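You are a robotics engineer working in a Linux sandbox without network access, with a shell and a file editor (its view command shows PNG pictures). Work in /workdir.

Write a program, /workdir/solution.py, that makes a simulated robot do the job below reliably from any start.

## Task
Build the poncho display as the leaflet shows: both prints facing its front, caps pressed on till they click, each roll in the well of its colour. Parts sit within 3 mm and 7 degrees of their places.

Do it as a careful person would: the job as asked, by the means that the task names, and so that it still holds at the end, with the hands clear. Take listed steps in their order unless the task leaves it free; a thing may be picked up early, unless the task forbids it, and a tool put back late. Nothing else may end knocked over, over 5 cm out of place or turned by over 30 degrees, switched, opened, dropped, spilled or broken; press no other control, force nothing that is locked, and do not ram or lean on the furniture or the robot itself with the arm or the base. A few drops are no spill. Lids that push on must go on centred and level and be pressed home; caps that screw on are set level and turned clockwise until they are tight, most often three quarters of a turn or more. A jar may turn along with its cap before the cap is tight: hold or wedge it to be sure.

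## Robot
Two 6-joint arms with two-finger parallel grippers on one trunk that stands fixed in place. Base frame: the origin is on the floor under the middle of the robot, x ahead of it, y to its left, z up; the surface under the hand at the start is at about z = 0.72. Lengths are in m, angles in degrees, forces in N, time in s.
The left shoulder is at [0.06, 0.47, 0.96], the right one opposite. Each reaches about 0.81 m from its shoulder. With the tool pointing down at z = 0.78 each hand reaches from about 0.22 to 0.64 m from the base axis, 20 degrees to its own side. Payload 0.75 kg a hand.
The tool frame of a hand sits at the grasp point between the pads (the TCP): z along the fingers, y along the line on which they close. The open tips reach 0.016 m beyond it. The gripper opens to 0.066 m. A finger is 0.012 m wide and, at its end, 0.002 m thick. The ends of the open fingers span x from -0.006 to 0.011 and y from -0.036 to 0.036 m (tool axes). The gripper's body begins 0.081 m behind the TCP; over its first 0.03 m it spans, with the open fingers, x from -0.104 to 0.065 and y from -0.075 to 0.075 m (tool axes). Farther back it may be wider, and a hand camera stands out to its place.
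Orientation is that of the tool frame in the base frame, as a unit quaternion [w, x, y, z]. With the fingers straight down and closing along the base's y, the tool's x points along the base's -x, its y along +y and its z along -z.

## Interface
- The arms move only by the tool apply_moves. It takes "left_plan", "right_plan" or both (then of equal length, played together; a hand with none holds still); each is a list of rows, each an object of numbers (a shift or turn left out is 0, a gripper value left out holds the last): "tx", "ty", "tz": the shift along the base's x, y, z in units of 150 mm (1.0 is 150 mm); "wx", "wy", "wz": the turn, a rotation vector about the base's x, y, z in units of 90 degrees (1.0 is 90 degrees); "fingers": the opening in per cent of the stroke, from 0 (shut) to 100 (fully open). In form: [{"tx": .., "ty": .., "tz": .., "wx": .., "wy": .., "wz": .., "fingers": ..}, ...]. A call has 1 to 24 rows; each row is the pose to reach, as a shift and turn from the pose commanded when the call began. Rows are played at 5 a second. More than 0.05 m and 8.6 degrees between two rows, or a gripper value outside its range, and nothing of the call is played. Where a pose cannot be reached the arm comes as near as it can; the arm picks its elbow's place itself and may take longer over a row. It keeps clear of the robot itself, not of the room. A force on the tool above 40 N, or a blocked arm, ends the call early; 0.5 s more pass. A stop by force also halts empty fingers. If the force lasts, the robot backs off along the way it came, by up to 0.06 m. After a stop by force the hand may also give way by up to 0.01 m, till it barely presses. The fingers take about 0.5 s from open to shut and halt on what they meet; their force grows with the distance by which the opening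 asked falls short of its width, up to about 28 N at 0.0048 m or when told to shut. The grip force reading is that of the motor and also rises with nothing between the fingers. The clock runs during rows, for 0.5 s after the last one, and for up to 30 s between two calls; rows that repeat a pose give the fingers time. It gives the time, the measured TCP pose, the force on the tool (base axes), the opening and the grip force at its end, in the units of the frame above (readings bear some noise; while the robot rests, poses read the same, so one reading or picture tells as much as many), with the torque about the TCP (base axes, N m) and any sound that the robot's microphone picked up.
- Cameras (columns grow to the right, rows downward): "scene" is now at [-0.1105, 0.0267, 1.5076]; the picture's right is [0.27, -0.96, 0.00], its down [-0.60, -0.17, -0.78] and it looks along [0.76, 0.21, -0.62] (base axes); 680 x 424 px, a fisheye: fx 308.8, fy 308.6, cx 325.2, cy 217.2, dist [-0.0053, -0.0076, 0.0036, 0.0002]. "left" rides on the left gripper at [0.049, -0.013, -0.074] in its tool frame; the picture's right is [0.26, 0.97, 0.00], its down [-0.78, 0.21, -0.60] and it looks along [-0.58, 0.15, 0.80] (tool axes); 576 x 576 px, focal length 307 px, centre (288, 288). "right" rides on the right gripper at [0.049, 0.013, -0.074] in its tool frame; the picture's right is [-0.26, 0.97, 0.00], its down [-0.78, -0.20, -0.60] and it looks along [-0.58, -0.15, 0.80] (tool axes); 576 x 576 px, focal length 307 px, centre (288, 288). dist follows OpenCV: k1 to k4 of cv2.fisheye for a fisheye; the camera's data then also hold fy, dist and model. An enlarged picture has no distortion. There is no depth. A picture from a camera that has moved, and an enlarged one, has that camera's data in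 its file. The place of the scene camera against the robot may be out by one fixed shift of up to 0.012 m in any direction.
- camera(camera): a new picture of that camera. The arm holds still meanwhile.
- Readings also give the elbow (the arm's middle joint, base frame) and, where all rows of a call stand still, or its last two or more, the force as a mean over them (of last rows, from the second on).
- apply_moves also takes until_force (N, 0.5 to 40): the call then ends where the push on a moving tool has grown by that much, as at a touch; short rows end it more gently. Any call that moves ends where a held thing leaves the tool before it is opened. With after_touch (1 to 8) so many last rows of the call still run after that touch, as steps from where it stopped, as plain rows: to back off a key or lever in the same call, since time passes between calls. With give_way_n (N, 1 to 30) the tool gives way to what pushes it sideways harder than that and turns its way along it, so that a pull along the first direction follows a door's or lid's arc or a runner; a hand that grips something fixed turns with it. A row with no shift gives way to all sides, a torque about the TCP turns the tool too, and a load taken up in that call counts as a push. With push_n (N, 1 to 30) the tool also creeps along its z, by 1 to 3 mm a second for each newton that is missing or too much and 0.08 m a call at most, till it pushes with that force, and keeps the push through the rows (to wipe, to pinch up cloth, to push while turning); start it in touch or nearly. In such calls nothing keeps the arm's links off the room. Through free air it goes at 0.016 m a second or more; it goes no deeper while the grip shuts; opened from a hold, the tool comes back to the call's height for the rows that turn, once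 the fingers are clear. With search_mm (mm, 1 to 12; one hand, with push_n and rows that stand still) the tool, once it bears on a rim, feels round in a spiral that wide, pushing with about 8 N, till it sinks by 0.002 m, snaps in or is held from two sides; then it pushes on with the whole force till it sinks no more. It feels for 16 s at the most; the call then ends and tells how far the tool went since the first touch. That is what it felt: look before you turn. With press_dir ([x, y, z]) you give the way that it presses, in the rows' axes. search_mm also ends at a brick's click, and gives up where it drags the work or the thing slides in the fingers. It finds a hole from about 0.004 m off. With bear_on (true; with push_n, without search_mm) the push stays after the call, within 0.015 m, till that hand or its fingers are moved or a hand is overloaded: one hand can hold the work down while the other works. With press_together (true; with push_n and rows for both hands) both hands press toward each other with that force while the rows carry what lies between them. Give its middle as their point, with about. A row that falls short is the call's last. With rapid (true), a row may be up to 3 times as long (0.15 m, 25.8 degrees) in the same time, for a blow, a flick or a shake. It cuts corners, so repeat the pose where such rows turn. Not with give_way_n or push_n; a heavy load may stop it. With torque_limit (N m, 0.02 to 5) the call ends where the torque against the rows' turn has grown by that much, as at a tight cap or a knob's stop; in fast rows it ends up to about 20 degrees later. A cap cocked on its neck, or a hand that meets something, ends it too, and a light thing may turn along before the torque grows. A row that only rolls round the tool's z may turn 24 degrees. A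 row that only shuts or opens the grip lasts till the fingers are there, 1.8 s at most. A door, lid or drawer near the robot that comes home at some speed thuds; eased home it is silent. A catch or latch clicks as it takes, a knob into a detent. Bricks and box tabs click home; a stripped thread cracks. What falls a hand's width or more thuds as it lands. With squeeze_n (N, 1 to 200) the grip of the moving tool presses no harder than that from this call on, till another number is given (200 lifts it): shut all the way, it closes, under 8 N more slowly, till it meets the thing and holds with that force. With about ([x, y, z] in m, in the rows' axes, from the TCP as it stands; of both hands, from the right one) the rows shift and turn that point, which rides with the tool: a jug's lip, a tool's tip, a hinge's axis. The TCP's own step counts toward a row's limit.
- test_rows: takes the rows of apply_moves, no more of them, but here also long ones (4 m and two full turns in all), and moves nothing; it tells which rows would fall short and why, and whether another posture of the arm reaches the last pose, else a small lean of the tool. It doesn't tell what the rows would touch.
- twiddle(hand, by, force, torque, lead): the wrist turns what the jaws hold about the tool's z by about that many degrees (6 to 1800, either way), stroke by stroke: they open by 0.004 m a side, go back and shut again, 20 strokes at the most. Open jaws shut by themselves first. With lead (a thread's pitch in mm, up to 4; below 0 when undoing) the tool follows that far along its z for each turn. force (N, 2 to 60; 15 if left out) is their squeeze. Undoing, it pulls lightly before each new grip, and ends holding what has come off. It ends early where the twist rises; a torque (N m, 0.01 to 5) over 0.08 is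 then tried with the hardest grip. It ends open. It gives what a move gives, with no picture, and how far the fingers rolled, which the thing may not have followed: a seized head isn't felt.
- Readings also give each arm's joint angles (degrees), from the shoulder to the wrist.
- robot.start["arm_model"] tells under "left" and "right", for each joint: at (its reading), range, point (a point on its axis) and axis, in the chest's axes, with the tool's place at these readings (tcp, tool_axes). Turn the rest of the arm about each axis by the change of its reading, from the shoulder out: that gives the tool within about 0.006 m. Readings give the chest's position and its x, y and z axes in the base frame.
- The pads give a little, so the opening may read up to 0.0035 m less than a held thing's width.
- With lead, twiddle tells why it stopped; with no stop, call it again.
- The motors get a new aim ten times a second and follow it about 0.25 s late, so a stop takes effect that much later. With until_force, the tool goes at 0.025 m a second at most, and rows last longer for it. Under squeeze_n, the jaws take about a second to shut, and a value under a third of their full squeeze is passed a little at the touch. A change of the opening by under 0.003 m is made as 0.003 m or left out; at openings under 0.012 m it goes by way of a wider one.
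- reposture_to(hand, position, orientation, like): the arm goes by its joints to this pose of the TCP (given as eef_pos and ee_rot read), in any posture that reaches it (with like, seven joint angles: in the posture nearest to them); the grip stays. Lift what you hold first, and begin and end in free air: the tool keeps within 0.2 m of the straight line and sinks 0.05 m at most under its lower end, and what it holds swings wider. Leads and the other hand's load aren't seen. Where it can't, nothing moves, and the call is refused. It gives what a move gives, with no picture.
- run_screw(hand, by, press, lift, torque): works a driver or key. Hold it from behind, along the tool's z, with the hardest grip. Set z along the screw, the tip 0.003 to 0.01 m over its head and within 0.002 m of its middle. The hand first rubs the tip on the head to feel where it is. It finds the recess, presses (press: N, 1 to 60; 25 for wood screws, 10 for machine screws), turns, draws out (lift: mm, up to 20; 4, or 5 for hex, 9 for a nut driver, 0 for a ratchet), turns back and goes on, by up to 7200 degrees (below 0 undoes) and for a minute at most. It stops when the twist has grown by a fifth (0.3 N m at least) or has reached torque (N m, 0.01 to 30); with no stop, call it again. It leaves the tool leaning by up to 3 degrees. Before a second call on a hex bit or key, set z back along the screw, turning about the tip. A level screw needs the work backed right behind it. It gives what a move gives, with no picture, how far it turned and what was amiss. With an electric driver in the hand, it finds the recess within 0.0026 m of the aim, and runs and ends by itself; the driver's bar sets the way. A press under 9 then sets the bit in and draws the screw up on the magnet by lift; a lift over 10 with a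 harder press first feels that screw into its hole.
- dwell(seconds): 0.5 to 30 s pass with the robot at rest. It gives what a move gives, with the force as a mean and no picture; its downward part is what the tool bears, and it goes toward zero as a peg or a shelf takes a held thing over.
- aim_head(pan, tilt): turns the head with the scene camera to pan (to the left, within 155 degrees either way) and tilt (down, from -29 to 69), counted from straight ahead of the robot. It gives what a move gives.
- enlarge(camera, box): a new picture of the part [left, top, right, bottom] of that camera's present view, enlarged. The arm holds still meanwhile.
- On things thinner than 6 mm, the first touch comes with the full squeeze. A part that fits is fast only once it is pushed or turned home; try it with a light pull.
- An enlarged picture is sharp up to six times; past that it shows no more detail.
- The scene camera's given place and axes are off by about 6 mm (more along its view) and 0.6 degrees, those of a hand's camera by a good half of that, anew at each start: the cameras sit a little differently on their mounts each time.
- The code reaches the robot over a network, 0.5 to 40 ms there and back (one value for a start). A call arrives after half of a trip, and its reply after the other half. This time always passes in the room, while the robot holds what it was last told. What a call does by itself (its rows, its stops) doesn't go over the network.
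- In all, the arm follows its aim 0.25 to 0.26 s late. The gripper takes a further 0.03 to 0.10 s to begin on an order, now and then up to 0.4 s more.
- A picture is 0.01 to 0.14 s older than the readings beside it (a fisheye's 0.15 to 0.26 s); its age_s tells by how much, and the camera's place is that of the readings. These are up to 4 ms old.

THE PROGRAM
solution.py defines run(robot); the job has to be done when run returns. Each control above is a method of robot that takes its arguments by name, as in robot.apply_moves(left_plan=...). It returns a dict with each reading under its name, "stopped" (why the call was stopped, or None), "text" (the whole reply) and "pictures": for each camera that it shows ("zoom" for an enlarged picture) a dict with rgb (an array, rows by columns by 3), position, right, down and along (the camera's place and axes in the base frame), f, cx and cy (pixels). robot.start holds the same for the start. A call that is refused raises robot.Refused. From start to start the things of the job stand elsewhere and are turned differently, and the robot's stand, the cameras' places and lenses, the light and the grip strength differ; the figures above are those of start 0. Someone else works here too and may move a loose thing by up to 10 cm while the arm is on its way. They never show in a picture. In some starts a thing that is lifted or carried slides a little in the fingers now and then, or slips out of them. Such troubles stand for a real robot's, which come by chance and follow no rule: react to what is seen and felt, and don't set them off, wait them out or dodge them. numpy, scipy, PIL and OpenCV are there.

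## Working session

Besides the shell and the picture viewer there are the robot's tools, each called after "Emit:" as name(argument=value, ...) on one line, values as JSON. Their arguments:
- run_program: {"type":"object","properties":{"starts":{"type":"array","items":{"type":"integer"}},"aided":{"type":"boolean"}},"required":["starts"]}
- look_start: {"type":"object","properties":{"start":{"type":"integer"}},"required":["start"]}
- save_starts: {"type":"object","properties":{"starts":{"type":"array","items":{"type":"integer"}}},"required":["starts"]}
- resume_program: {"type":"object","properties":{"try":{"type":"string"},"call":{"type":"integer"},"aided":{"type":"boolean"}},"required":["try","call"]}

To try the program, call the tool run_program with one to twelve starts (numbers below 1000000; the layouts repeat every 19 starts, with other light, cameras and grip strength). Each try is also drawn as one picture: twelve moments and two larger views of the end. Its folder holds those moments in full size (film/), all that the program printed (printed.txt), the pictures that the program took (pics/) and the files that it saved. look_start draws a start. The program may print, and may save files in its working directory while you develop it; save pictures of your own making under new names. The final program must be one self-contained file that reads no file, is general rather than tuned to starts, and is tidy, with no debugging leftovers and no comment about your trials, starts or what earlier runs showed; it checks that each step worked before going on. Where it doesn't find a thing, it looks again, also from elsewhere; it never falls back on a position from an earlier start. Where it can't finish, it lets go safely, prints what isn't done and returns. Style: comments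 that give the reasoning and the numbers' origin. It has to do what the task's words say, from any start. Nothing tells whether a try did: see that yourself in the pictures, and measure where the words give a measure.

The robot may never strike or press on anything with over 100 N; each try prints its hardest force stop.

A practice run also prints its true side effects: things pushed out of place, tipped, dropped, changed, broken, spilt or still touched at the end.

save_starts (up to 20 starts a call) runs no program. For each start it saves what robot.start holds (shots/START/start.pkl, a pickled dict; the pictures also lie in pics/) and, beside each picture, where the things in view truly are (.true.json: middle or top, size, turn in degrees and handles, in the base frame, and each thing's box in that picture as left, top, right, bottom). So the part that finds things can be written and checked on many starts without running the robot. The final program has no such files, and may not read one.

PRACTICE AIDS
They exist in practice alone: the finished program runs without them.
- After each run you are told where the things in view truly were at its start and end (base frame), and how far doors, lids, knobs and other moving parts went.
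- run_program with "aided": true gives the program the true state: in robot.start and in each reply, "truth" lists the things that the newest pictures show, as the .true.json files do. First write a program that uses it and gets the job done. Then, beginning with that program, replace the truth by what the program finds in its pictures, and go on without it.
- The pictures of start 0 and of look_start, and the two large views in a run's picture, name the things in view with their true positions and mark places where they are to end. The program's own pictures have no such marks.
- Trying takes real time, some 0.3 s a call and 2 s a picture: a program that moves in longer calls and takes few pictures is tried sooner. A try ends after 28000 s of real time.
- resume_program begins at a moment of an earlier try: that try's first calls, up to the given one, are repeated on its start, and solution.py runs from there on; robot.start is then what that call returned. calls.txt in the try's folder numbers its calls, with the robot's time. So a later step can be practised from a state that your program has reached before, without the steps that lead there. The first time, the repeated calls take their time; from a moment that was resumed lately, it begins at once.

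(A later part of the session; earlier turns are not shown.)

```bash
cd /workdir; cat src/a_geometry.py src/b_shapes.py
```

```text
"""Builds the poncho display in the leaflet's order: posts, sign, caps, strip, rolls.

The arms are soft and their readings are degrees off, while the fits have half a millimetre of
play. So one Kalman filter holds the errors of the arms and cameras together with the poses of
all parts, and is fed by matching the parts' edges in the pictures. A planner picks hand and
grip for each part, and sets a part down for a new grip where no single grip will do.

Lengths are in metres. Poses are 4 x 4 matrices; a small change of pose is a twist, a shift
followed by a rotation vector. Angles are in radians, but for the turn_* helpers and leans.
"""
import itertools
from contextlib import contextmanager, suppress
from dataclasses import dataclass, field
from functools import cached_property

import cv2
import numpy as np
from scipy.optimize import linear_sum_assignment
from scipy.sparse.csgraph import dijkstra
from scipy.spatial import ConvexHull
from scipy.spatial.transform import Rotation

MM = 0.001
DEG = np.pi / 180


class Trouble(Exception):
    """A step did not work out; the text says what was seen or felt."""


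# ---------------------------------------------------------------------------------- poses

def spin(vector):
    vector = np.asarray(vector, float)
    return Rotation.from_rotvec(vector.reshape(-1, 3)).as_matrix().reshape(vector.shape + (3,))


def pose(rotation, place):
    rotation, place = np.asarray(rotation, float), np.asarray(place, float)
    result = np.zeros(np.broadcast_shapes(rotation.shape[:-2], place.shape[:-1]) + (4, 4))
    result[..., :3, :3], result[..., :3, 3], result[..., 3, 3] = rotation, place, 1
    return result


def shift(x=0.0, y=0.0, z=0.0):
    return pose(np.eye(3), np.stack(np.broadcast_arrays(x, y, z), -1))


def turn(axis, degrees):
    return pose(spin(np.multiply.outer(np.radians(degrees), axis)), np.zeros(3))


def turn_x(degrees):
    return turn((1, 0, 0), degrees)


def turn_y(degrees):
    return turn((0, 1, 0), degrees)


def turn_z(degrees):
    return turn((0, 0, 1), degrees)


def inverse(frame):
    back = np.swapaxes(frame[..., :3, :3], -1, -2)
    return pose(back, -(back @ frame[..., :3, 3:])[..., 0])


def carry(frame, points):
    """The points, given in a frame (or in each of a stack of frames), in that frame's parent."""
    return points @ np.swapaxes(frame[..., :3, :3], -1, -2) + frame[..., None, :3, 3]


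def twist(change):
    return pose(spin(change[..., 3:]), change[..., :3])


def untwist(frame):
    turns = Rotation.from_matrix(frame[..., :3, :3].reshape(-1, 3, 3)).as_rotvec()
    return np.concatenate([frame[..., :3, 3], turns.reshape(frame.shape[:-2] + (3,))], -1)


def adjoint(frame):
    """Takes a twist given in a frame to that frame's parent."""
    rotation, result = frame[:3, :3], np.zeros((6, 6))
    result[:3, :3] = result[3:, 3:] = rotation
    result[:3, 3:] = np.cross(frame[:3, 3], rotation.T).T
    return result


def wrench(point, force):
    return np.r_[force, np.cross(point, force)]


def apart(first, second):
    """Distance and angle between two poses."""
    change = untwist(inverse(first) @ second)
    return np.linalg.norm(change[..., :3], axis=-1), np.linalg.norm(change[..., 3:], axis=-1)


def between(first, second, shares):
    """Poses on the straight way from one pose to another."""
    return first @ twist(np.multiply.outer(shares, untwist(inverse(first) @ second)))


def yaw_of(frame):
    return np.degrees(np.arctan2(frame[1, 0], frame[0, 0]))


def tilt_of(frame):
    return np.degrees(np.arccos(np.clip(frame[2, 2], -1, 1)))


def wrapped(degrees, period=360):
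    return (degrees + period / 2) % period - period / 2


def unit(vectors):
    return vectors / (np.linalg.norm(vectors, axis=-1, keepdims=True) + 1e-12)


def spread(shifts, turns):
    """Covariance of a pose from standard deviations in millimetres and degrees."""
    return np.diag(np.r_[np.ones(3) * shifts * MM, np.ones(3) * turns * DEG] ** 2)


# --------------------------------------------------------------------------------- solids

@dataclass
class Solid:
    """A convex body, for telling what hides what and what would touch what."""
    corners: np.ndarray
    planes: np.ndarray

    @classmethod
    def around(cls, points):
        points = np.array(points, float)
        hull = ConvexHull(points)
        return cls(points[hull.vertices], np.unique(hull.equations.round(6), axis=0))

    def at(self, frame):
        return Solid(carry(frame, self.corners), self.planes @ inverse(frame))

    def hides(self, eye, points, grown):
        """Which of the points the body, grown by a margin, hides from an eye."""
        start = self.planes[:, :3] @ eye + self.planes[:, 3] - grown
        rate = self.planes[:, :3] @ (points - eye).T
        share = -start[:, None] / np.where(np.abs(rate) < 1e-12, 1e-12, rate)
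        enters = np.where(rate < 0, share, 0).max(0)
        leaves = np.where(rate < 0, 1, share).min(0)
        return np.maximum(enters, 0) < np.minimum(leaves, 1)

    @cached_property
    def wire(self):
        """Points along the edges, at most 8 mm apart, with the corners among them."""
        on_planes = (np.abs(self.planes[:, :3] @ self.corners.T + self.planes[:, 3:]) < 1e-5).astype(int)
        ends = self.corners[np.argwhere(np.triu(on_planes.T @ on_planes, 1) >= 2)]
        return np.vstack([self.corners] + [np.linspace(a, b, int(np.linalg.norm(a - b) / 0.008) + 2)[1:-1]
                                           for a, b in ends])


def block(xs, ys, zs):
    return Solid.around(list(itertools.product(xs, ys, zs)))


def round_solid(outline, sides=12):
    """A body of revolution about z from (radius, height) pairs."""
    angles = np.arange(sides) * 2 * np.pi / sides
    return Solid.around([(r * np.cos(a), r * np.sin(a), z) for r, z in outline for a in angles])


def both(value):
    return -value, value


# ------------------------------------------------------------------------------- the arms

# Link lengths and joint ranges as robot.start["arm_model"] gives them; its third joint is fixed.
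SIDE = {'left': 1, 'right': -1}
UPPER_ARM = np.array([0.05955, 0.0, 0.3])
FOREARM, HAND = 0.3, 0.19974
LOWEST = np.radians([-175, -104, 2, -175, 0, -175])
HIGHEST = np.radians([175, 70, 178, 175, 126, 175])


def shoulder(hand):
    return np.array([0.06, 0.47 * SIDE[hand], 0.96])


def links(hand, joints):
    """The frame after each of the six joints; the last one is the tool's."""
    q, sign = np.degrees(np.moveaxis(joints, -1, 0)), -SIDE[hand]
    steps = [shift(*shoulder(hand)) @ turn_z(sign * q[0]), turn_y(q[1]),
             shift(*UPPER_ARM) @ turn_y(q[2]), turn_z(sign * q[3]),
             shift(z=FOREARM) @ turn_y(q[4]), turn_z(sign * q[5]) @ shift(z=HAND)]
    return list(itertools.accumulate(steps, np.matmul))


def tool_at(hand, joints):
    return links(hand, joints)[-1]


def jacobian(hand, joints):
    """The twist of the tool, in the base frame, for a turn of each joint."""
    frames, sign = links(hand, joints), -SIDE[hand]
    axes = [sign * f[:3, 2] if k in (0, 3, 5) else f[:3, 1] for k, f in enumerate(frames)]
    return np.array([np.r_[np.cross(f[:3, 3], axis), axis] for f, axis in zip(frames, axes)]).T


def joints_for(hand, tool):
    """The joints for a tool pose (elbow up, wrist bent forward) and the shoulder-to-wrist span."""
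    wrist = tool[..., :3, 3] - HAND * tool[..., :3, 2] - shoulder(hand)
    span, upper = np.linalg.norm(wrist, axis=-1), np.linalg.norm(UPPER_ARM)
    crank = np.arctan2(UPPER_ARM[0], UPPER_ARM[2])
    bend = np.arccos(np.clip((span ** 2 - upper ** 2 - FOREARM ** 2) / (2 * upper * FOREARM), -1, 1))
    swing = np.arctan2(wrist[..., 1], wrist[..., 0])
    lift = (np.arctan2(np.hypot(wrist[..., 0], wrist[..., 1]), wrist[..., 2]) - crank
            - np.arctan2(FOREARM * np.sin(bend), upper + FOREARM * np.cos(bend)))
    rest = inverse(turn_z(swing / DEG) @ turn_y((lift + bend + crank) / DEG)) @ tool
    sign = -SIDE[hand]
    return np.stack([sign * swing, lift, bend + crank,
                     sign * np.arctan2(rest[..., 1, 2], rest[..., 0, 2]),
                     np.arccos(np.clip(rest[..., 2, 2], -1, 1)),
                     sign * np.arctan2(rest[..., 2, 1], -rest[..., 2, 0])], -1), span


def attitude(heading, lean, rolled=False):
    """The tool leaning from straight down toward a heading, its jaws level.

    The hand camera is on the lower side, or on the upper one if the tool is rolled over."""
    return turn_z(heading) @ turn_y(180 - np.asarray(lean)) @ turn_z(180 * np.asarray(rolled))


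# The gripper in the tool frame: the task's figures, and the rest as the scene camera shows it.
STROKE, TIP = 0.066, 0.016
FINGER = Solid.around([(x, y, z) for xs, thick, z in (((-0.006, 0.011), 0.003, TIP),
                                                      ((-0.020, 0.030), 0.033, -0.055),
                                                      ((-0.020, 0.030), 0.036, -0.081))
                       for x in xs for y in (0, thick)])
MIRROR = np.diag([1.0, -1.0, 1.0, 1.0])
HOUSING = [
    Solid.around([(x, y, z) for z in (-0.081, -0.105) for wide, long in ((0.02, 0.075), (0.032, 0.04))
                  for x in both(wide) for y in both(long)]),
    block((0.030, 0.068), both(0.026), (-0.066, -0.100)),
    block((-0.104, -0.030), both(0.023), (-0.081, -0.135)),
    block(both(0.035), both(0.04), (-0.105, -0.23)),
]
UPPER_SOLID = block((-0.035, 0.095), both(0.04), (-0.03, 0.33))
FORE_SOLID = block(both(0.032), both(0.036), (0.0, 0.31))
# The robot's own platform, and the turrets that the arms stand on.
TRUNK = [block((-0.4, 0.184), both(0.62), (0.5, 0.833))] + [
    block((-0.04, 0.15), (0.37 * side, 0.57 * side), (0.8, 1.0)) for side in SIDE.values()]


def fingers(opening):
    return [FINGER.at(side @ shift(y=opening / 2)) for side in (np.eye(4), MIRROR)]


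# ------------------------------------------------------------------------------ the parts

# All sizes are measured on the parts. The board's top is the floor that everything stands on.
BOARD_TOP, TABLE_TOP, PLINTH_HIGH = 0.729, 0.720, 0.040
# In the plinth's frame: origin in the middle of its top, x along it, the front toward -y.
SOCKETS = [(x, 0.050, -0.020) for x in both(0.140)]
WELLS = [(0.05 * k - 0.125, -0.012, -0.020) for k in range(6)]
SLOT = (0.0, -0.058, -0.012)
# In a post's frame: origin in the middle of its foot, the groove toward +x.
POST_HIGH, GROOVE_FLOOR, PEG_X, PEG_HIGH = 0.158, 0.020, -0.002, 0.009

# Hue, its tolerance, and the ranges of saturation and brightness with the board's grey as 1.
COLOURS = {
    'grey': (0, 400, (-1, 0.17), (0.62, 1.45)),
    'teal': (174, 16, (0.28, 0.75), (0.25, 2.0)),
    'cream': (0, 400, (-1, 0.26), (1.05, 9)),
    'wood': (37, 14, (0.15, 0.52), (0.8, 9)),
    'ochre': (39, 6, (0.5, 0.92), (0.25, 1.9)),
    'red': (0, 13, (0.45, 2), (0.5, 9)),
    'orange': (26, 8, (0.5, 2), (0.7, 9)),
    'yellow': (51, 8, (0.45, 2), (0.8, 9)),
    'green': (127, 22, (0.35, 2), (0.4, 9)),
    'blue': (220, 16, (0.4, 2), (0.4, 9)),
    'purple': (272, 22, (0.35, 2), (0.4, 9)),
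}
ROLL_COLOURS = ['red', 'orange', 'yellow', 'green', 'blue', 'purple']


def line(*corners, step=0.003):
    """Samples along a chain of straight edges, as rows of point and direction."""
    rows = []
    for start, end in itertools.pairwise(np.array(corners, float)):
        length = np.linalg.norm(end - start)
        count = max(2, int(length / step))
        # The last millimetres are left out: at a corner the next edge blurs this one.
        shares = 0.5 + ((np.arange(count) + 0.5) / count - 0.5) * max(0.5, 1 - 0.003 / length)
        rows.append(np.c_[start + np.outer(shares, end - start), np.tile(unit(end - start), (count, 1))])
    return np.vstack(rows)


def rectangle(x, y, z, long, wide, step=0.003):
    return line(*[(x + a * long / 2, y + b * wide / 2, z)
                  for a, b in ((-1, -1), (1, -1), (1, 1), (-1, 1), (-1, -1))], step=step)


def box_edges(long, wide, low, high, step=0.003):
    return np.vstack([rectangle(0, 0, z, long, wide, step) for z in (low, high)] + [
        line((x, y, low), (x, y, high), step=step) for x in both(long / 2) for y in both(wide / 2)])


def circle(x, y, z, radius, count=36):
    a = np.arange(count) * 2 * np.pi / count
    return np.c_[x + radius * np.cos(a), y + radius * np.sin(a), 0 * a + z, -np.sin(a), np.cos(a), 0 * a]


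def lattice(xs, ys, zs):
    return np.array(list(itertools.product(xs, ys, zs)), float)


@dataclass(eq=False)
class Shape:
    """One kind of part, with its origin in the middle of its foot and z up."""
    solids: list
    creases: np.ndarray             # sharp edges
    coloured: np.ndarray            # points that show the part's colour from any side
    outline: tuple = ()             # (radius, height) along a round part's wall
    width: float = 0.0              # between the jaws
    opening: float = 0.0            # of the jaws on the way to and from it
    high: float = 0.0
    stand: list = field(default_factory=list)   # what holds it on the board
    sure: float = 0.5               # the share of its edges that a picture has to show

    def edges(self, eye):
        """The creases, and the contour that a round wall shows to an eye in the part's frame."""
        if not self.outline:
            return self.creases
        wall = line(*[(r, 0, z) for r, z in self.outline], step=0.002)
        r, z, out, up = wall[:, 0], wall[:, 2], wall[:, 5], -wall[:, 3]
        cosine = (r - up * (eye[2] - z) / np.maximum(out, 1e-6)) / max(np.hypot(*eye[:2]), 1e-6)
        rows = [self.creases]
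        for side in (-1, 1):
            a = np.arctan2(eye[1], eye[0]) + side * np.arccos(np.clip(cosine, -1, 1))
            points = np.c_[r * np.cos(a), r * np.sin(a), z]
            normals = np.c_[out * np.cos(a), out * np.sin(a), up]
            rows.append(np.c_[points, unit(np.cross(normals, points - eye))][np.abs(cosine) < 0.97])
        return np.vstack(rows)


def plate(long, high, feet, colour_heights):
    """A 5 mm plate along x with its print toward -y, between two pairs of blocks."""
    return Shape([block(both(long / 2), both(0.0025), (0, high))], box_edges(long, 0.005, 0, high),
                 lattice(np.linspace(-0.45, 0.45, 13) * long, [0], colour_heights),
                 width=0.005, opening=0.026, high=high,
                 stand=[block((x - 0.009, x + 0.009), both(0.02), (0, 0.018)) for x in both(feet)])


def post_edges():
    half, lip, flare, back = 0.011, 0.00315, 0.006, 0.003
    rows = [rectangle(0, 0, 0, 0.022, 0.022), circle(PEG_X, 0, POST_HIGH + PEG_HIGH, 0.0026, 10),
            line(*[(x, y, POST_HIGH) for x, y in ((half, flare), (half, half), (-half, half), (-half, -half),
                                                  (half, -half), (half, -flare))], step=0.002),
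            line((back, -half, POST_HIGH), (back, half, POST_HIGH), step=0.002)]
    rows += [line((x, y, 0), (x, y, POST_HIGH), step=0.005) for x in both(half) for y in both(half)]
    for side in (-1, 1):
        rows += [line((half, side * lip, GROOVE_FLOOR), (half, side * lip, POST_HIGH - 0.007), step=0.005),
                 line((half, side * lip, POST_HIGH - 0.007), (half, side * flare, POST_HIGH),
                      (back, side * flare, POST_HIGH), step=0.002)]
    return np.vstack(rows)


BOARD = Shape([block(both(0.42), both(0.17), (-0.009, 0))], rectangle(0, 0, 0, 0.84, 0.34, 0.008),
              lattice(np.linspace(-0.4, 0.4, 11), np.linspace(-0.15, 0.15, 5), [0]))
PLINTH = Shape(
    [block(both(0.165), both(0.072), (-0.028, 0))],
    np.vstack([box_edges(0.330, 0.144, -0.028, 0, 0.006), rectangle(*SLOT[:2], 0, 0.202, 0.0058, 0.005)]
              + [circle(x, y, 0, 0.0244, 28) for x, y, _ in WELLS]
              + [rectangle(x, y, 0, 0.0228, 0.0228, 0.002) for x, y, _ in SOCKETS]),
    lattice(np.linspace(-0.155, 0.155, 12), (-0.045, 0.025, 0.067), [0]),
    sure=0.75)      # a shift by one well leaves two thirds of its edges in place
SIGN = plate(0.272, 0.136, 0.085, (0.025, 0.045, 0.128))
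STRIP = plate(0.200, 0.040, 0.070, (0.010, 0.031))
POST = Shape([block(both(0.011), both(0.011), (0, POST_HIGH)),
              round_solid([(0.004, POST_HIGH), (0.0026, POST_HIGH + PEG_HIGH)], 8).at(shift(PEG_X))],
             post_edges(), lattice(both(0.007), both(0.007), np.linspace(0.03, 0.155, 8)),
             width=0.022, opening=0.046, high=POST_HIGH + PEG_HIGH,
             stand=[block(both(0.019), both(0.019), (0, 0.018))])
CAP_OUTLINE = [(0.0155, 0), (0.0155, 0.012), (0.005, 0.026), (0.001, 0.034)]
CAP = Shape([round_solid(CAP_OUTLINE[:2]), round_solid([(0.011, 0.012), CAP_OUTLINE[-1]], 8)],
            np.vstack([circle(0, 0, z, radius) for radius, z in CAP_OUTLINE[:2]]),
            np.vstack([circle(0, 0, 0.006, 0.011, 10)[:, :3], lattice([0], [0], (0.008, 0.015, 0.022))]),
            outline=CAP_OUTLINE, width=0.031, opening=0.054, high=0.034)
# A roll's top is rounded off; the label's two borders are its only sharp edges.
ROLL_OUTLINE = [(0.019, 0)] + [(0.0122 + 0.0068 * np.cos(a), 0.0882 + 0.0068 * np.sin(a))
                               for a in np.radians(np.arange(0, 91, 9))]
ROLL = Shape([round_solid(ROLL_OUTLINE[:2] + ROLL_OUTLINE[-1:])],
             np.vstack([circle(0, 0, z, 0.0192) for z in (0.040, 0.070)]),
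             np.vstack([circle(0, 0, z, 0.012, 8)[:, :3] for z in (0.010, 0.026, 0.078, 0.090)]),
             outline=ROLL_OUTLINE, width=0.038, opening=0.058, high=0.095,
             stand=[round_solid([(0.026, 0), (0.026, 0.010)])])
PLATES = (SIGN, STRIP)
```

```bash
cd /workdir; cat src/c_vision.py
```

```text
# ------------------------------------------------------------------------------- pictures

class View:
    """A pinhole picture from one camera, which stood at a frame of the filter."""

    def __init__(self, picture, eye):
        self.eye, self.rgb, self.focal = eye, picture['rgb'], picture['f']
        self.centre = np.array([picture['cx'], picture['cy']]) - 0.5
        self.size = np.array(self.rgb.shape[1::-1])
        self.smooth = cv2.GaussianBlur(self.rgb.astype(np.float32), (0, 0), 0.8)
        self.grey = None
        self._grain = {}

    def pixels(self, points):
        return points[..., :2] / np.maximum(points[..., 2:], 0.005) * self.focal + self.centre

    def shows(self, points):
        pixels = self.pixels(points)
        return (points[..., 2] > 0.02) & (pixels > 3).all(-1) & (pixels < self.size - 4).all(-1)

    @staticmethod
    def read(image, pixels):
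        """The values of an image at a list or a table of pixels; 0 outside it."""
        shape = pixels.shape[:-1] + image.shape[2:]
        if not pixels.size:
            return np.zeros(shape)
        return cv2.remap(image, pixels.reshape(len(pixels), -1, 2).astype(np.float32), None,
                         cv2.INTER_LINEAR).reshape(shape)

    def trace(self, relative, edges):
        """Edge samples as pixels, their normals there, and the pixels' rate with the part's twist."""
        rotation, points = relative[:3, :3], carry(relative, edges[:, :3])
        lens = np.zeros((len(edges), 2, 3))
        lens[:, 0, 0] = lens[:, 1, 1] = 1
        lens[:, :, 2] = -points[:, :2] / points[:, 2:]
        lens = lens * (self.focal / points[:, 2, None, None]) @ rotation
        along = unit((lens @ edges[:, 3:, None])[..., 0])
        rates = np.concatenate([lens, np.cross(edges[:, None, :3], lens)], -1)
        return self.pixels(points), np.c_[along[:, 1], -along[:, 0]], rates

    def grain(self, blur):
        """The direction of edges at each pixel, as a doubled angle, with a length up to 1."""
        if blur not in self._grain:
            dx, dy = (cv2.Sobel(self.smooth, -1, *order) / 8 for order in ((1, 0), (0, 1)))
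            field_ = np.dstack([(dx * dx - dy * dy).sum(2), 2 * (dx * dy).sum(2)])
            # Faint edges count as much as strong ones once they stand out of the noise.
            length = np.linalg.norm(field_, axis=2, keepdims=True)
            self._grain[blur] = cv2.GaussianBlur(field_ / (length + 4 + 6 * np.median(length)), (0, 0), blur)
        return self._grain[blur]

    def balance(self, pixels):
        """Takes the board's grey to be the commonest tint among pixels that should show the board."""
        values = self.read(self.smooth, pixels)
        values = values[values.min(1) > 10]
        if len(values) < 20:
            raise Trouble('the picture shows nothing of the board')
        tints = np.log(values[:, ::2] / values[:, 1:2])
        alike = np.abs(tints[::5, None] - tints).max(-1) < 0.08
        self.grey = np.median(values[alike[alike.sum(1).argmax()]], 0)

    def tones(self):
        """Hue, saturation and brightness with the board's grey as white."""
        return cv2.cvtColor((self.smooth / self.grey).astype(np.float32), cv2.COLOR_RGB2HSV)

    def likeness(self, colour):
        """From 0 to 1 at each pixel: how well it has that colour."""
        hue, tolerance, saturations, brightnesses = COLOURS[colour]
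        h, s, v = np.moveaxis(self.tones(), -1, 0)
        margins = [(tolerance - np.abs(wrapped(h - hue))) / (0.5 * tolerance),
                   (s - saturations[0]) / 0.08, (saturations[1] - s) / 0.08,
                   (v - brightnesses[0]) / 0.15, (brightnesses[1] - v) / 0.15]
        return np.clip(0.5 + np.min(margins, 0), 0, 1).astype(np.float32)

    def edge_near(self, pixels, normals, reach):
        """For each sample, how far along its normal the picture has an edge, and whether it has."""
        steps = np.arange(-reach - 2, reach + 2.01, 0.5)
        along = np.c_[-normals[:, 1], normals[:, 0]]
        lanes = []
        for side in (-2.0, 0.0, 2.0):
            at = (pixels + side * along)[:, None] + steps[:, None] * normals[:, None]
            lanes.append(cv2.remap(self.smooth, at.astype(np.float32), None, cv2.INTER_LINEAR,
                                   borderMode=cv2.BORDER_REPLICATE))
        profile = np.mean(lanes, 0)
        across = np.linalg.norm(profile[:, 4:] - profile[:, :-4], axis=2)
        aslant = np.linalg.norm(lanes[2] - lanes[0], axis=2)[:, 3:-3] / 2
        before, here, after, steps = across[:, :-2], across[:, 1:-1], across[:, 2:], steps[3:-3]
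        # An edge is a step of 5 levels or more that runs within some 25 degrees of the model's.
        peak = (here >= before) & (here > after) & (here > 5) & (aslant < 0.45 * here)
        merit = peak * np.minimum(here, 25) * np.exp(-0.5 * (steps / (0.6 * reach)) ** 2)
        best = np.arange(len(pixels)), merit.argmax(1)
        bend = np.minimum(before[best] - 2 * here[best] + after[best], -1e-6)
        return steps[best[1]] + np.clip(0.25 * (before[best] - after[best]) / bend, -1, 1), merit[best] > 0


def doubled(normals):
    return np.stack([normals[..., 0] ** 2 - normals[..., 1] ** 2, 2 * normals[..., 0] * normals[..., 1]], -1)


def visible_edges(view, shape, relative, covers=()):
    """The edge samples that are in the picture and not behind anything.

    relative is the part's pose in the camera's frame; covers are (solid, margin) in that frame."""
    eye = inverse(relative)[:3, 3]
    edges = shape.edges(eye)
    edges = edges[view.shows(carry(relative, edges[:, :3]))]
    for solid in shape.solids:
        edges = edges[~solid.hides(eye, edges[:, :3], -0.2 * MM)]
    for solid, margin in covers:
        edges = edges[~solid.hides(np.zeros(3), carry(relative, edges[:, :3]), margin)]
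    if shape is POST and len(edges):
        # Seen edge-on, the four edges of the groove's face blur into the outline, and would outvote all others.
        outline = ConvexHull(view.pixels(carry(relative, shape.solids[0].corners))).equations
        pixels, normals, _ = view.trace(relative, edges)
        inside = -pixels @ outline[:, :2].T - outline[:, 2]
        edges = edges[~((inside > 0.02) & (inside < 4) & (np.abs(normals @ outline[:, :2].T) > 0.95)).any(1)]
    return edges


@dataclass
class Match:
    """How a shape fits a picture."""
    relative: np.ndarray            # its pose in the camera's frame
    count: int                      # edge samples that should be seen
    share: float                    # of those, the share found
    information: np.ndarray = None  # what the edges tell about a twist from that pose
    pull: np.ndarray = None
    merit: float = -np.inf


def first_guesses(view, edges, relative, doubt, count=4):
    """Twists within the doubt at which the edges fall on edges of the picture.

    Every shift in the picture is tried, for a few values of what else the doubt allows."""
    edges = edges[::len(edges) // 160 + 1]
    pixels, normals, rates = view.trace(relative, edges)
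    mean = rates.mean(0)
    sway = mean @ doubt @ mean.T + np.eye(2)
    reach = int(min(3.2 * np.sqrt(np.linalg.eigvalsh(sway)[-1]), 130)) + 1
    gain = doubt @ mean.T @ np.linalg.inv(sway)
    sizes, axes = np.linalg.eigh(doubt - gain @ mean @ doubt)
    rest = axes * np.sqrt(np.maximum(sizes, 0))
    _, sizes, axes = np.linalg.svd((normals[:, None] @ rates)[:, 0] @ rest / np.sqrt(len(edges)), full_matrices=False)
    if reach <= 4 and sizes[0] < 1.3:
        return [np.zeros(6)]
    stride = 1 + reach // 50
    steps = [min(int(2.5 * size / (2 + stride) + 0.4), most) for size, most in zip(sizes, (4, 2, 1))]
    grain = np.pad(view.grain(0.6 + 0.7 * stride), ((reach, reach), (reach, reach), (0, 0)))
    offsets = np.arange(-reach, reach + 1, stride)
    moves = np.stack(np.meshgrid(offsets, offsets), -1)
    unlikely = (moves @ np.linalg.inv(sway) * moves).sum(-1)
    peaks = []
    for values in itertools.product(*[np.arange(-n, n + 1) * 2.5 / (n + 0.5) for n in steps]):
        change = rest @ axes[:3].T @ values
        pixels, normals, _ = view.trace(relative @ twist(change), edges)
        total = np.zeros(moves.shape, np.float32)
        for (x, y), direction in zip(np.clip(pixels + 0.5, 0, view.size - 1).astype(int), doubled(normals)):
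            total += grain[y:y + 2 * reach + 1:stride, x:x + 2 * reach + 1:stride] * direction.astype(np.float32)
        score = (total.sum(-1) / len(edges) - 0.006 * (unlikely + np.dot(values, values))).astype(np.float32)
        tops = np.argwhere(score == cv2.dilate(score, np.ones((5, 5))))
        peaks += [(score[y, x], change + gain @ moves[y, x])
                  for y, x in tops[np.argsort(-score[tuple(tops.T)])[:count]]]
    guesses = []
    for _, change in sorted(peaks, key=lambda peak: -peak[0]):
        if len(guesses) < count and all(np.abs(rates @ (change - other)).mean() > 2.5 for other in guesses):
            guesses.append(change)
    return guesses


def refine(view, shape, expected, doubt, change, covers):
    """Draws the shape's edges onto the picture's, from a first guess of its twist."""
    relative, prior = expected @ twist(change), np.linalg.inv(doubt)
    for reach in (7, 5, 3, 2):
        if reach in (7, 3):
            edges = visible_edges(view, shape, relative, covers)
        if len(edges) < 12:
            return Match(expected, len(edges), 0.0)
        pixels, normals, rates = view.trace(relative, edges)
        miss, found = view.edge_near(pixels, normals, reach)
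        rates = (normals[:, None] @ rates)[:, 0]
        # The shapes are true to about 0.15 mm. Neighbouring samples share that error, so a
        # whole part counts as no more than 24 independent ones.
        noise = np.hypot(0.3, 0.15 * MM * view.focal / carry(relative, edges[:, :3])[:, 2])
        weight = found / noise ** 2 / max(1, found.sum() / 24)
        offset, step = untwist(inverse(expected) @ relative), np.zeros(6)
        for _ in range(3):
            robust = weight / (1 + ((miss - rates @ step) / np.maximum(reach / 4, noise)) ** 2)
            information = rates.T @ (rates * robust[:, None])
            step = np.linalg.solve(information + prior, rates.T @ (robust * miss) - prior @ offset)
        relative, miss = relative @ twist(step), miss - rates @ step
    share = np.mean(found * np.exp(-0.5 * (miss / (0.6 + noise)) ** 2))
    offset = untwist(inverse(expected) @ relative)
    return Match(relative, len(edges), share, information, rates.T @ (robust * miss),
                 share - 0.004 * offset @ prior @ offset)


def match(view, shape, expected, doubt, covers=()):
    """The best fit of a shape near its expected pose in the camera's frame."""
    edges = visible_edges(view, shape, expected, covers)
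    if len(edges) < 12:
        return Match(expected, len(edges), 0.0)
    return max((refine(view, shape, expected, doubt, change, covers)
                for change in first_guesses(view, edges, expected, doubt)), key=lambda found: found.merit)


def candidates(view, shape, likeness, rests, allowed):
    """Searches a view for a shape, by its colour and edges, in each of the ways it may rest.

    allowed(points) tells where in the base frame its middle may be. Gives poses, the best first."""
    eye = view.eye.world()
    camera, stride = inverse(eye), 3
    # Its middle lies on or near a pixel of its colour, even where other things hide that spot.
    near = 7 + int(0.3 * np.ptp(shape.coloured, axis=0).max() * view.focal / max(eye[2, 3] - BOARD_TOP, 0.3))
    rows, columns = np.nonzero(cv2.dilate(likeness, np.ones((near, near)))[::stride, ::stride] > 0.5)
    rays = np.c_[(np.c_[columns, rows] * stride - view.centre) / view.focal, np.ones(len(rows))] @ eye[:3, :3].T
    rays, found = rays[rays[:, 2] < -0.2], []
    for rest in rests:
        middle = carry(rest, shape.coloured).mean(0)
        places = eye[:3, 3] + rays * (middle[2] - eye[2, 3]) / rays[:, 2:]
        places = places[allowed(places)] - middle
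        places = places[::len(places) // 4000 + 1]
        moves = (places @ camera[:3, :3].T).astype(np.float32)[:, None]
        probes = carry(camera @ rest, shape.coloured[::len(shape.coloured) // 20 + 1]).astype(np.float32)
        colour = view.read(likeness, view.pixels(moves + probes)).mean(1)
        # Within a tile of 12 cm the shape shows much the same edges.
        tiles = np.where(colour > 0.4, np.floor(places[:, :2] / 0.12 + 50) @ (100, 1), 0)
        for tile in np.unique(tiles[tiles > 0]):
            chosen = np.flatnonzero(tiles == tile)
            chosen = chosen[np.argsort(-colour[chosen])[:400]]
            relative = camera @ shift(*places[chosen[0]]) @ rest
            edges = visible_edges(view, shape, relative)
            if len(edges) >= 12:
                edges = edges[::len(edges) // 120 + 1]
                points = moves[chosen] - moves[chosen[0]] + carry(relative, edges[:, :3]).astype(np.float32)
                grain = view.read(view.grain(2.0), view.pixels(points))
                score = (grain * doubled(view.trace(relative, edges)[1])).sum(-1).mean(1) + 0.4 * colour[chosen]
                found += [(score[k], shift(*places[chosen[k]]) @ rest) for k in np.argsort(-score)[:40:4]]
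    return [frame for _, frame in sorted(found, key=lambda entry: -entry[0])[:400]]


def distinct(frames, points, gap, count):
    """The first few poses that put some points of a shape at least a gap apart."""
    kept = []
    for frame in frames:
        if all(np.linalg.norm(carry(frame, points) - carry(other, points), axis=1).mean() > gap for other in kept):
            kept.append(frame)
            if len(kept) == count:
                break
    return kept
```

```bash
cd /workdir; cat src/d_belief.py src/e_arm.py
```

```text
# ----------------------------------------------------------------------------- the filter

class Belief:
    """The joint covariance of all frames; each frame keeps its own best estimate."""

    def __init__(self):
        self.frames, self.covariance = [], np.zeros((0, 0))

    def join(self, frame, doubt):
        frame.slot = slice(6 * len(self.frames), 6 * len(self.frames) + 6)
        self.frames.append(frame)
        self.covariance = np.pad(self.covariance, (0, 6))
        self.loosen(frame, doubt)

    def loosen(self, frame, doubt, kept=1.0):
        """Adds doubt to a frame, of whose old error a share is kept."""
        self.covariance[frame.slot] *= kept
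        self.covariance[:, frame.slot] *= kept
        self.covariance[frame.slot, frame.slot] += doubt

    def rates(self, frame, origin=None):
        """How a frame's pose against another changes with the state, as a twist in its own axes."""
        result = np.zeros((6, len(self.covariance)))
        for link, sign in ((frame, 1), (origin, -1)):
            while link is not None:
                result[:, link.slot] += sign * link.rates()
                link = link.parent
        return adjoint(inverse(frame.world())) @ result

    def doubt(self, frame, origin=None):
        rates = self.rates(frame, origin)
        return rates @ self.covariance @ rates.T

    def fuse(self, frame, origin, found):
        """Takes in a match of a frame's shape in a picture from the camera at origin."""
        rates = self.rates(frame, origin)
        doubt = rates @ self.covariance @ rates.T + spread(0.05, 0.02)
        offset = untwist(inverse(frame.world()) @ origin.world() @ found.relative)
        after = np.linalg.inv(np.linalg.inv(doubt) + found.information)
        gain = self.covariance @ rates.T @ np.linalg.inv(doubt)
        change = gain @ after @ (found.pull + found.information @ offset)
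        self.covariance -= gain @ (doubt - after) @ gain.T
        self.covariance = (self.covariance + self.covariance.T) / 2
        for each in self.frames:
            each.correct(change[each.slot])

    def saved(self):
        return self.covariance.copy(), [dict(vars(frame)) for frame in self.frames]

    def restore(self, saved):
        self.covariance = saved[0].copy()
        for frame, values in zip(self.frames, saved[1]):
            vars(frame).update(values)

    @contextmanager
    def supposing(self):
        """Whatever is moved within this context goes back to where it was."""
        before = self.saved()
        try:
            yield
        finally:
            self.restore(before)


class Frame:
    """An estimated pose against a parent frame, or against the base."""

    def __init__(self, belief, local, doubt, parent=None):
        self.belief, self.local, self.parent = belief, local, parent
        belief.join(self, doubt)

    def world(self):
        return self.local if self.parent is None else self.parent.world() @ self.local

    def rates(self):
        return adjoint(self.world())

    def correct(self, change):
        self.local = self.local @ twist(change)


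class Joints:
    """An arm's readings and the constant offsets by which its joints truly differ from them."""
    parent = None

    def __init__(self, belief, hand):
        self.belief, self.hand, self.reading, self.offset = belief, hand, np.zeros(6), np.zeros(6)
        # The task says that a hand lies some millimetres and up to 6 degrees off: the degrees
        # have to be in the wrist, as the long links would make centimetres of them.
        belief.join(self, np.diag(np.radians([1.0, 1.0, 1.5, 3.5, 3.5, 3.5]) ** 2))

    def true(self):
        return self.reading + self.offset

    def world(self):
        return tool_at(self.hand, self.true())

    def rates(self):
        return jacobian(self.hand, self.true())

    def correct(self, change):
        self.offset = self.offset + change
        # A linear step leaves an error of the order of its square.
        self.belief.loosen(self, np.eye(6) * (0.5 * change @ change) ** 2)


class Part(Frame):
    """A thing of the job. Its parent is the tool that holds it, the plinth it sits in, or none."""

    def __init__(self, belief, name, shape, colour):
        super().__init__(belief, np.eye(4), spread(1, 1))
        self.name, self.shape, self.colour = name, shape, colour
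        self.known = False

    def solids(self):
        frame = self.world()
        return [solid.at(frame) for solid in self.shape.solids]

    def corners(self):
        return np.vstack([solid.corners for solid in self.solids()])

    def unsettle(self, doubt, kept=1.0):
        """Adds doubt, but none about a round part's own axis: no picture would ever settle that."""
        axes = np.r_[np.ones(5), 0 if self.shape.outline else 1]
        self.belief.loosen(self, doubt * np.outer(axes, axes), kept)

    def put(self, frame, doubt, parent=None):
        """Starts the estimate anew from a pose in the base frame."""
        self.parent, self.known = parent, True
        self.local = frame if parent is None else inverse(parent.world()) @ frame
        self.unsettle(doubt, kept=0.0)

    def move(self, change):
        """Changes the estimate in its own axes; its error stays the same motion in the room."""
        into, covariance = adjoint(inverse(change)), self.belief.covariance
        self.local = self.local @ change
        covariance[self.slot] = into @ covariance[self.slot]
        covariance[:, self.slot] = covariance[:, self.slot] @ into.T

    def lose(self):
        """Keeps the last pose only as a hint for the search."""
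        self.local, self.parent, self.known = self.world(), None, False

    def twins(self):
        """The turns after which a post or a roll looks much the same; a lying one may be end for end."""
        turns = turn_z(np.arange(0, 360, 90 if self.shape is POST else 360))
        if self.shape in (POST, ROLL) and tilt_of(self.world()) > 45:
            high = self.shape.solids[0].corners[:, 2].max()
            turns = np.vstack([turns, shift(z=high) @ turn_x(180) @ turns])
        return turns


# ---------------------------------------------------------------------------- moving an arm

# What the joint offsets do not explain of a tool's pose; it changes with the posture.
WANDER = spread(0.5, 0.1)
# Of each joint's drive in N m/rad, from how far it gives under a known load.
STIFFNESS = np.array([43, 200, 170, 10, 42, 10])
# A joint comes to rest short of its command: it sags under the arm's weight, and its friction
# grows with that load. The figures are a fit to the lag of the joints at rest, in degrees.
WEIGHTS = (0.83, 1.53, 0.49)        # for each metre of lever of the elbow, the wrist and the tool
SAG = np.array([0, 1, 0.72, 4.5, 2.3, 14])
FRICTION = np.array([0.14, 0.15, 0.08, 0.14, 0.19, 0.13])
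LOAD_FRICTION = np.array([0, 0.57, 0.57, 0, 0, 0])
# Drawn in and high up, where an arm hides nothing of the board from the head.
PARKED = np.radians([15, -30, 112, 0, 90, 0])


def camera_pose(picture):
    u, _, v = np.linalg.svd(np.column_stack([picture['right'], picture['down'], picture['along']]))
    return pose(u @ v, picture['position'])


def lead(hand, joints, sense, push):
    """How far a command has to lead joints that turn in some sense, to exert a wrench as well."""
    frames, rates = links(hand, joints), jacobian(hand, joints)
    masses = frames[2], frames[4], frames[5] @ shift(-0.021)
    load = sum(wrench(frame[:3, 3], (0, 0, -weight)) @ rates * (np.arange(6) < bearers)
               for frame, weight, bearers in zip(masses, WEIGHTS, (2, 3, 6)))
    return np.radians(sense * (FRICTION + LOAD_FRICTION * np.abs(load)) - SAG * load) + push @ rates / STIFFNESS


def duration(hand, path):
    """Rows that each leg of a joint path takes at full speed, well within a row's limits."""
    tools = tool_at(hand, path)
    distance, angle = apart(tools[:-1], tools[1:])
    return np.max([distance / 0.04, angle / (7 * DEG), np.abs(np.diff(path, axis=0)).max(1) / (9 * DEG)], 0)


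def resampled(hand, path, steps):
    """A joint path cut up anew; steps(total) gives the cuts, counted in rows at full speed."""
    fine = np.vstack([np.linspace(a, b, 12, endpoint=False) for a, b in itertools.pairwise(path)] + [path[-1]])
    clock = np.r_[0, np.cumsum(duration(hand, fine) + 1e-9)]
    cuts = steps(clock[-1])
    return np.column_stack([np.interp(cuts, clock, joint) for joint in fine.T])


def eased(total, speed):
    """Cuts that start gently and end slowly, so that the joints stop where their leads say."""
    cuts, step = [0.0], 0.15
    while cuts[-1] < total:
        step = min(speed, 2 * step, 0.45 * (total - cuts[-1]) + 0.02)
        cuts.append(min(total, cuts[-1] + step))
    return np.array(cuts[1:])


class Arm:
    def __init__(self, robot, belief, hand, team):
        self.robot, self.hand, self.team = robot, hand, team
        self.joints = Joints(belief, hand)
        self.tool = Frame(belief, np.eye(4), WANDER, self.joints)
        self.command, self.sense, self.width, self.heard = None, np.zeros(6), STROKE, ''
        self.note(robot.start)
        # The task puts a hand camera's error at a good half of 6 mm and 0.6 degrees.
        self.lens = robot.start['pictures'][hand]
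        self.eye = Frame(belief, inverse(self.joints.world()) @ camera_pose(self.lens), spread(3, 0.35), self.tool)

    def note(self, reply):
        """Takes the readings; the tool's pose has finer digits than the joints and sharpens them."""
        joints = np.radians(np.delete(reply[self.hand + '_joint angles'], 2))
        w, x, y, z = reply[self.hand + '_ee_rot']
        read = pose(Rotation.from_quat([x, y, z, w]).as_matrix(), reply[self.hand + '_eef_pos'])
        tool = tool_at(self.hand, joints)
        scale = 1 / np.r_[[0.08 * MM] * 3, [0.04 * DEG] * 3]
        rates = scale[:, None] * (adjoint(inverse(tool)) @ jacobian(self.hand, joints))
        joints += np.linalg.solve(rates.T @ rates + np.eye(6) / (0.03 * DEG) ** 2,
                                  rates.T @ (scale * untwist(inverse(tool) @ read)))
        kept = np.exp(-np.abs(joints - self.joints.reading).max() / (25 * DEG))
        self.tool.local = twist(kept * untwist(self.tool.local))
        self.tool.belief.loosen(self.tool, (1 - kept ** 2) * WANDER, kept)
        self.joints.reading, self.width = joints, reply[self.hand + '_grip_width']
        self.heard += ' '.join(row for row in reply['text'].splitlines() if row.startswith('heard'))

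    def solids(self, wider=0.0):
        frames = links(self.hand, self.joints.true())
        return ([solid.at(self.tool.world()) for solid in fingers(self.width + wider) + HOUSING]
                + [UPPER_SOLID.at(frames[1]), FORE_SOLID.at(frames[3])])

    def joints_for(self, tools):
        return joints_for(self.hand, tools @ inverse(self.tool.local))[0]

    def reset(self, joints):
        """Goes to a posture by the robot's own means, which makes the commanded pose known."""
        command = tool_at(self.hand, joints + lead(self.hand, joints, 0, np.zeros(6)))
        x, y, z, w = Rotation.from_matrix(command[:3, :3]).as_quat()
        self.command = tool_at(self.hand, self.joints.reading)
        self.note(self.robot.reposture_to(
            hand=self.hand, position=command[:3, 3].tolist(), orientation=[w, x, y, z],
            like=np.insert(np.degrees(joints), 2, 0).tolist()))
        self.command, self.sense = command, np.zeros(6)

    def halt(self, reply, reason):
        """A stop drops the commands of both arms, and rows count from those: so both get new ones."""
        for arm in self.team:
            arm.note(reply)
            with suppress(self.robot.Refused):
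                arm.reset(arm.joints.reading)
        raise Trouble(reason)

    def play(self, commands, opening=None):
        """Sends commanded tool poses as rows, with more between them where they lie far apart."""
        poses = [self.command]
        for command in commands:
            distance, angle = apart(poses[-1], command)
            count = int(max(distance / 0.049, angle / (8.4 * DEG))) + 1
            poses += list(between(poses[-1], command, np.arange(1, count + 1) / count))
        for chunk in np.array_split(np.array(poses[1:]), (len(poses) + 22) // 24):
            shifts = (chunk[:, :3, 3] - self.command[:3, 3]) / 0.15
            turns = untwist(chunk @ inverse(self.command))[:, 3:] / (90 * DEG)
            rows = [dict(zip(('tx', 'ty', 'tz', 'wx', 'wy', 'wz'), row)) for row in np.c_[shifts, turns].tolist()]
            if opening is not None:
                rows[0]['fingers'] = float(np.clip(100 * opening / STROKE, 0, 100))
            reply = self.robot.apply_moves(**{self.hand + '_plan': rows})
            if reply['stopped']:
                self.halt(reply, reply['stopped'])
            self.note(reply)
            self.command = chunk[-1]
        return reply

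    def grip(self, opening):
        self.play([self.command] * 2, opening)

    def run(self, rows, opening=None, forces=None):
        """Goes through true joint positions, one a row, the tool exerting a force in each."""
        commands, anchor = [], self.joints.true()
        for row, force in zip(rows, np.zeros((len(rows), 3)) if forces is None else forces):
            moved = np.abs(row - anchor) > 0.04 * DEG
            self.sense, anchor = np.where(moved, np.sign(row - anchor), self.sense), np.where(moved, row, anchor)
            push = wrench(tool_at(self.hand, row)[:3, 3], force)
            commands.append(row - self.joints.offset + lead(self.hand, row, self.sense, push))
        return self.play(tool_at(self.hand, np.array(commands + commands[-1:])), opening)

    def follow(self, path, speed=1.0, opening=None, free=True):
        """Runs smoothly along a joint path. In free air it ends within a few millimetres."""
        rows = resampled(self.hand, np.vstack([self.joints.true(), path]), lambda total: eased(total, speed))
        reply = self.run(rows, opening)
        distance, angle = apart(tool_at(self.hand, rows[-1]), self.joints.world())
        if free and (distance > 0.011 or angle > 3 * DEG):
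            self.halt(reply, f'the {self.hand} hand stopped {distance / MM:.0f} mm short')

    def path_through(self, tools):
        """The joints for tool poses that lie close together and near the present one."""
        path = self.joints_for(np.array([self.tool.world(), *tools]))
        if (np.abs(np.diff(path, axis=0)) > 35 * DEG).any() or (path < LOWEST).any() or (path > HIGHEST).any():
            raise Trouble(f'the {self.hand} wrist cannot follow a straight move')
        return path[1:]

    def glide(self, tools, speed=0.5, opening=None, free=True):
        """Moves the tool along straight lines through some poses."""
        poses = [self.tool.world()]
        for tool in tools:
            distance, angle = apart(poses[-1], tool)
            count = int(max(distance / 0.015, angle / (5 * DEG))) + 1
            poses += list(between(poses[-1], tool, np.arange(1, count + 1) / count))
        self.follow(self.path_through(poses[1:]), speed, opening, free)

    def haul(self, tool, force):
        """Steps toward a pose with a level force; gives the lag, and the force for the next step."""
        goal = self.joints_for(tool)
        self.run([goal], forces=[force])
        lag = (tool - self.tool.world())[:2, 3]
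        rates = (adjoint(shift(*-tool[:3, 3])) @ jacobian(self.hand, goal))[:2]
        force = force + np.r_[0.6 * np.linalg.solve(rates / STIFFNESS @ rates.T, lag), 0]
        # Some 5 N a hand move the plinth; much more would only mean that it has met something.
        return np.linalg.norm(lag), force * 12 / max(np.linalg.norm(force), 12)
```

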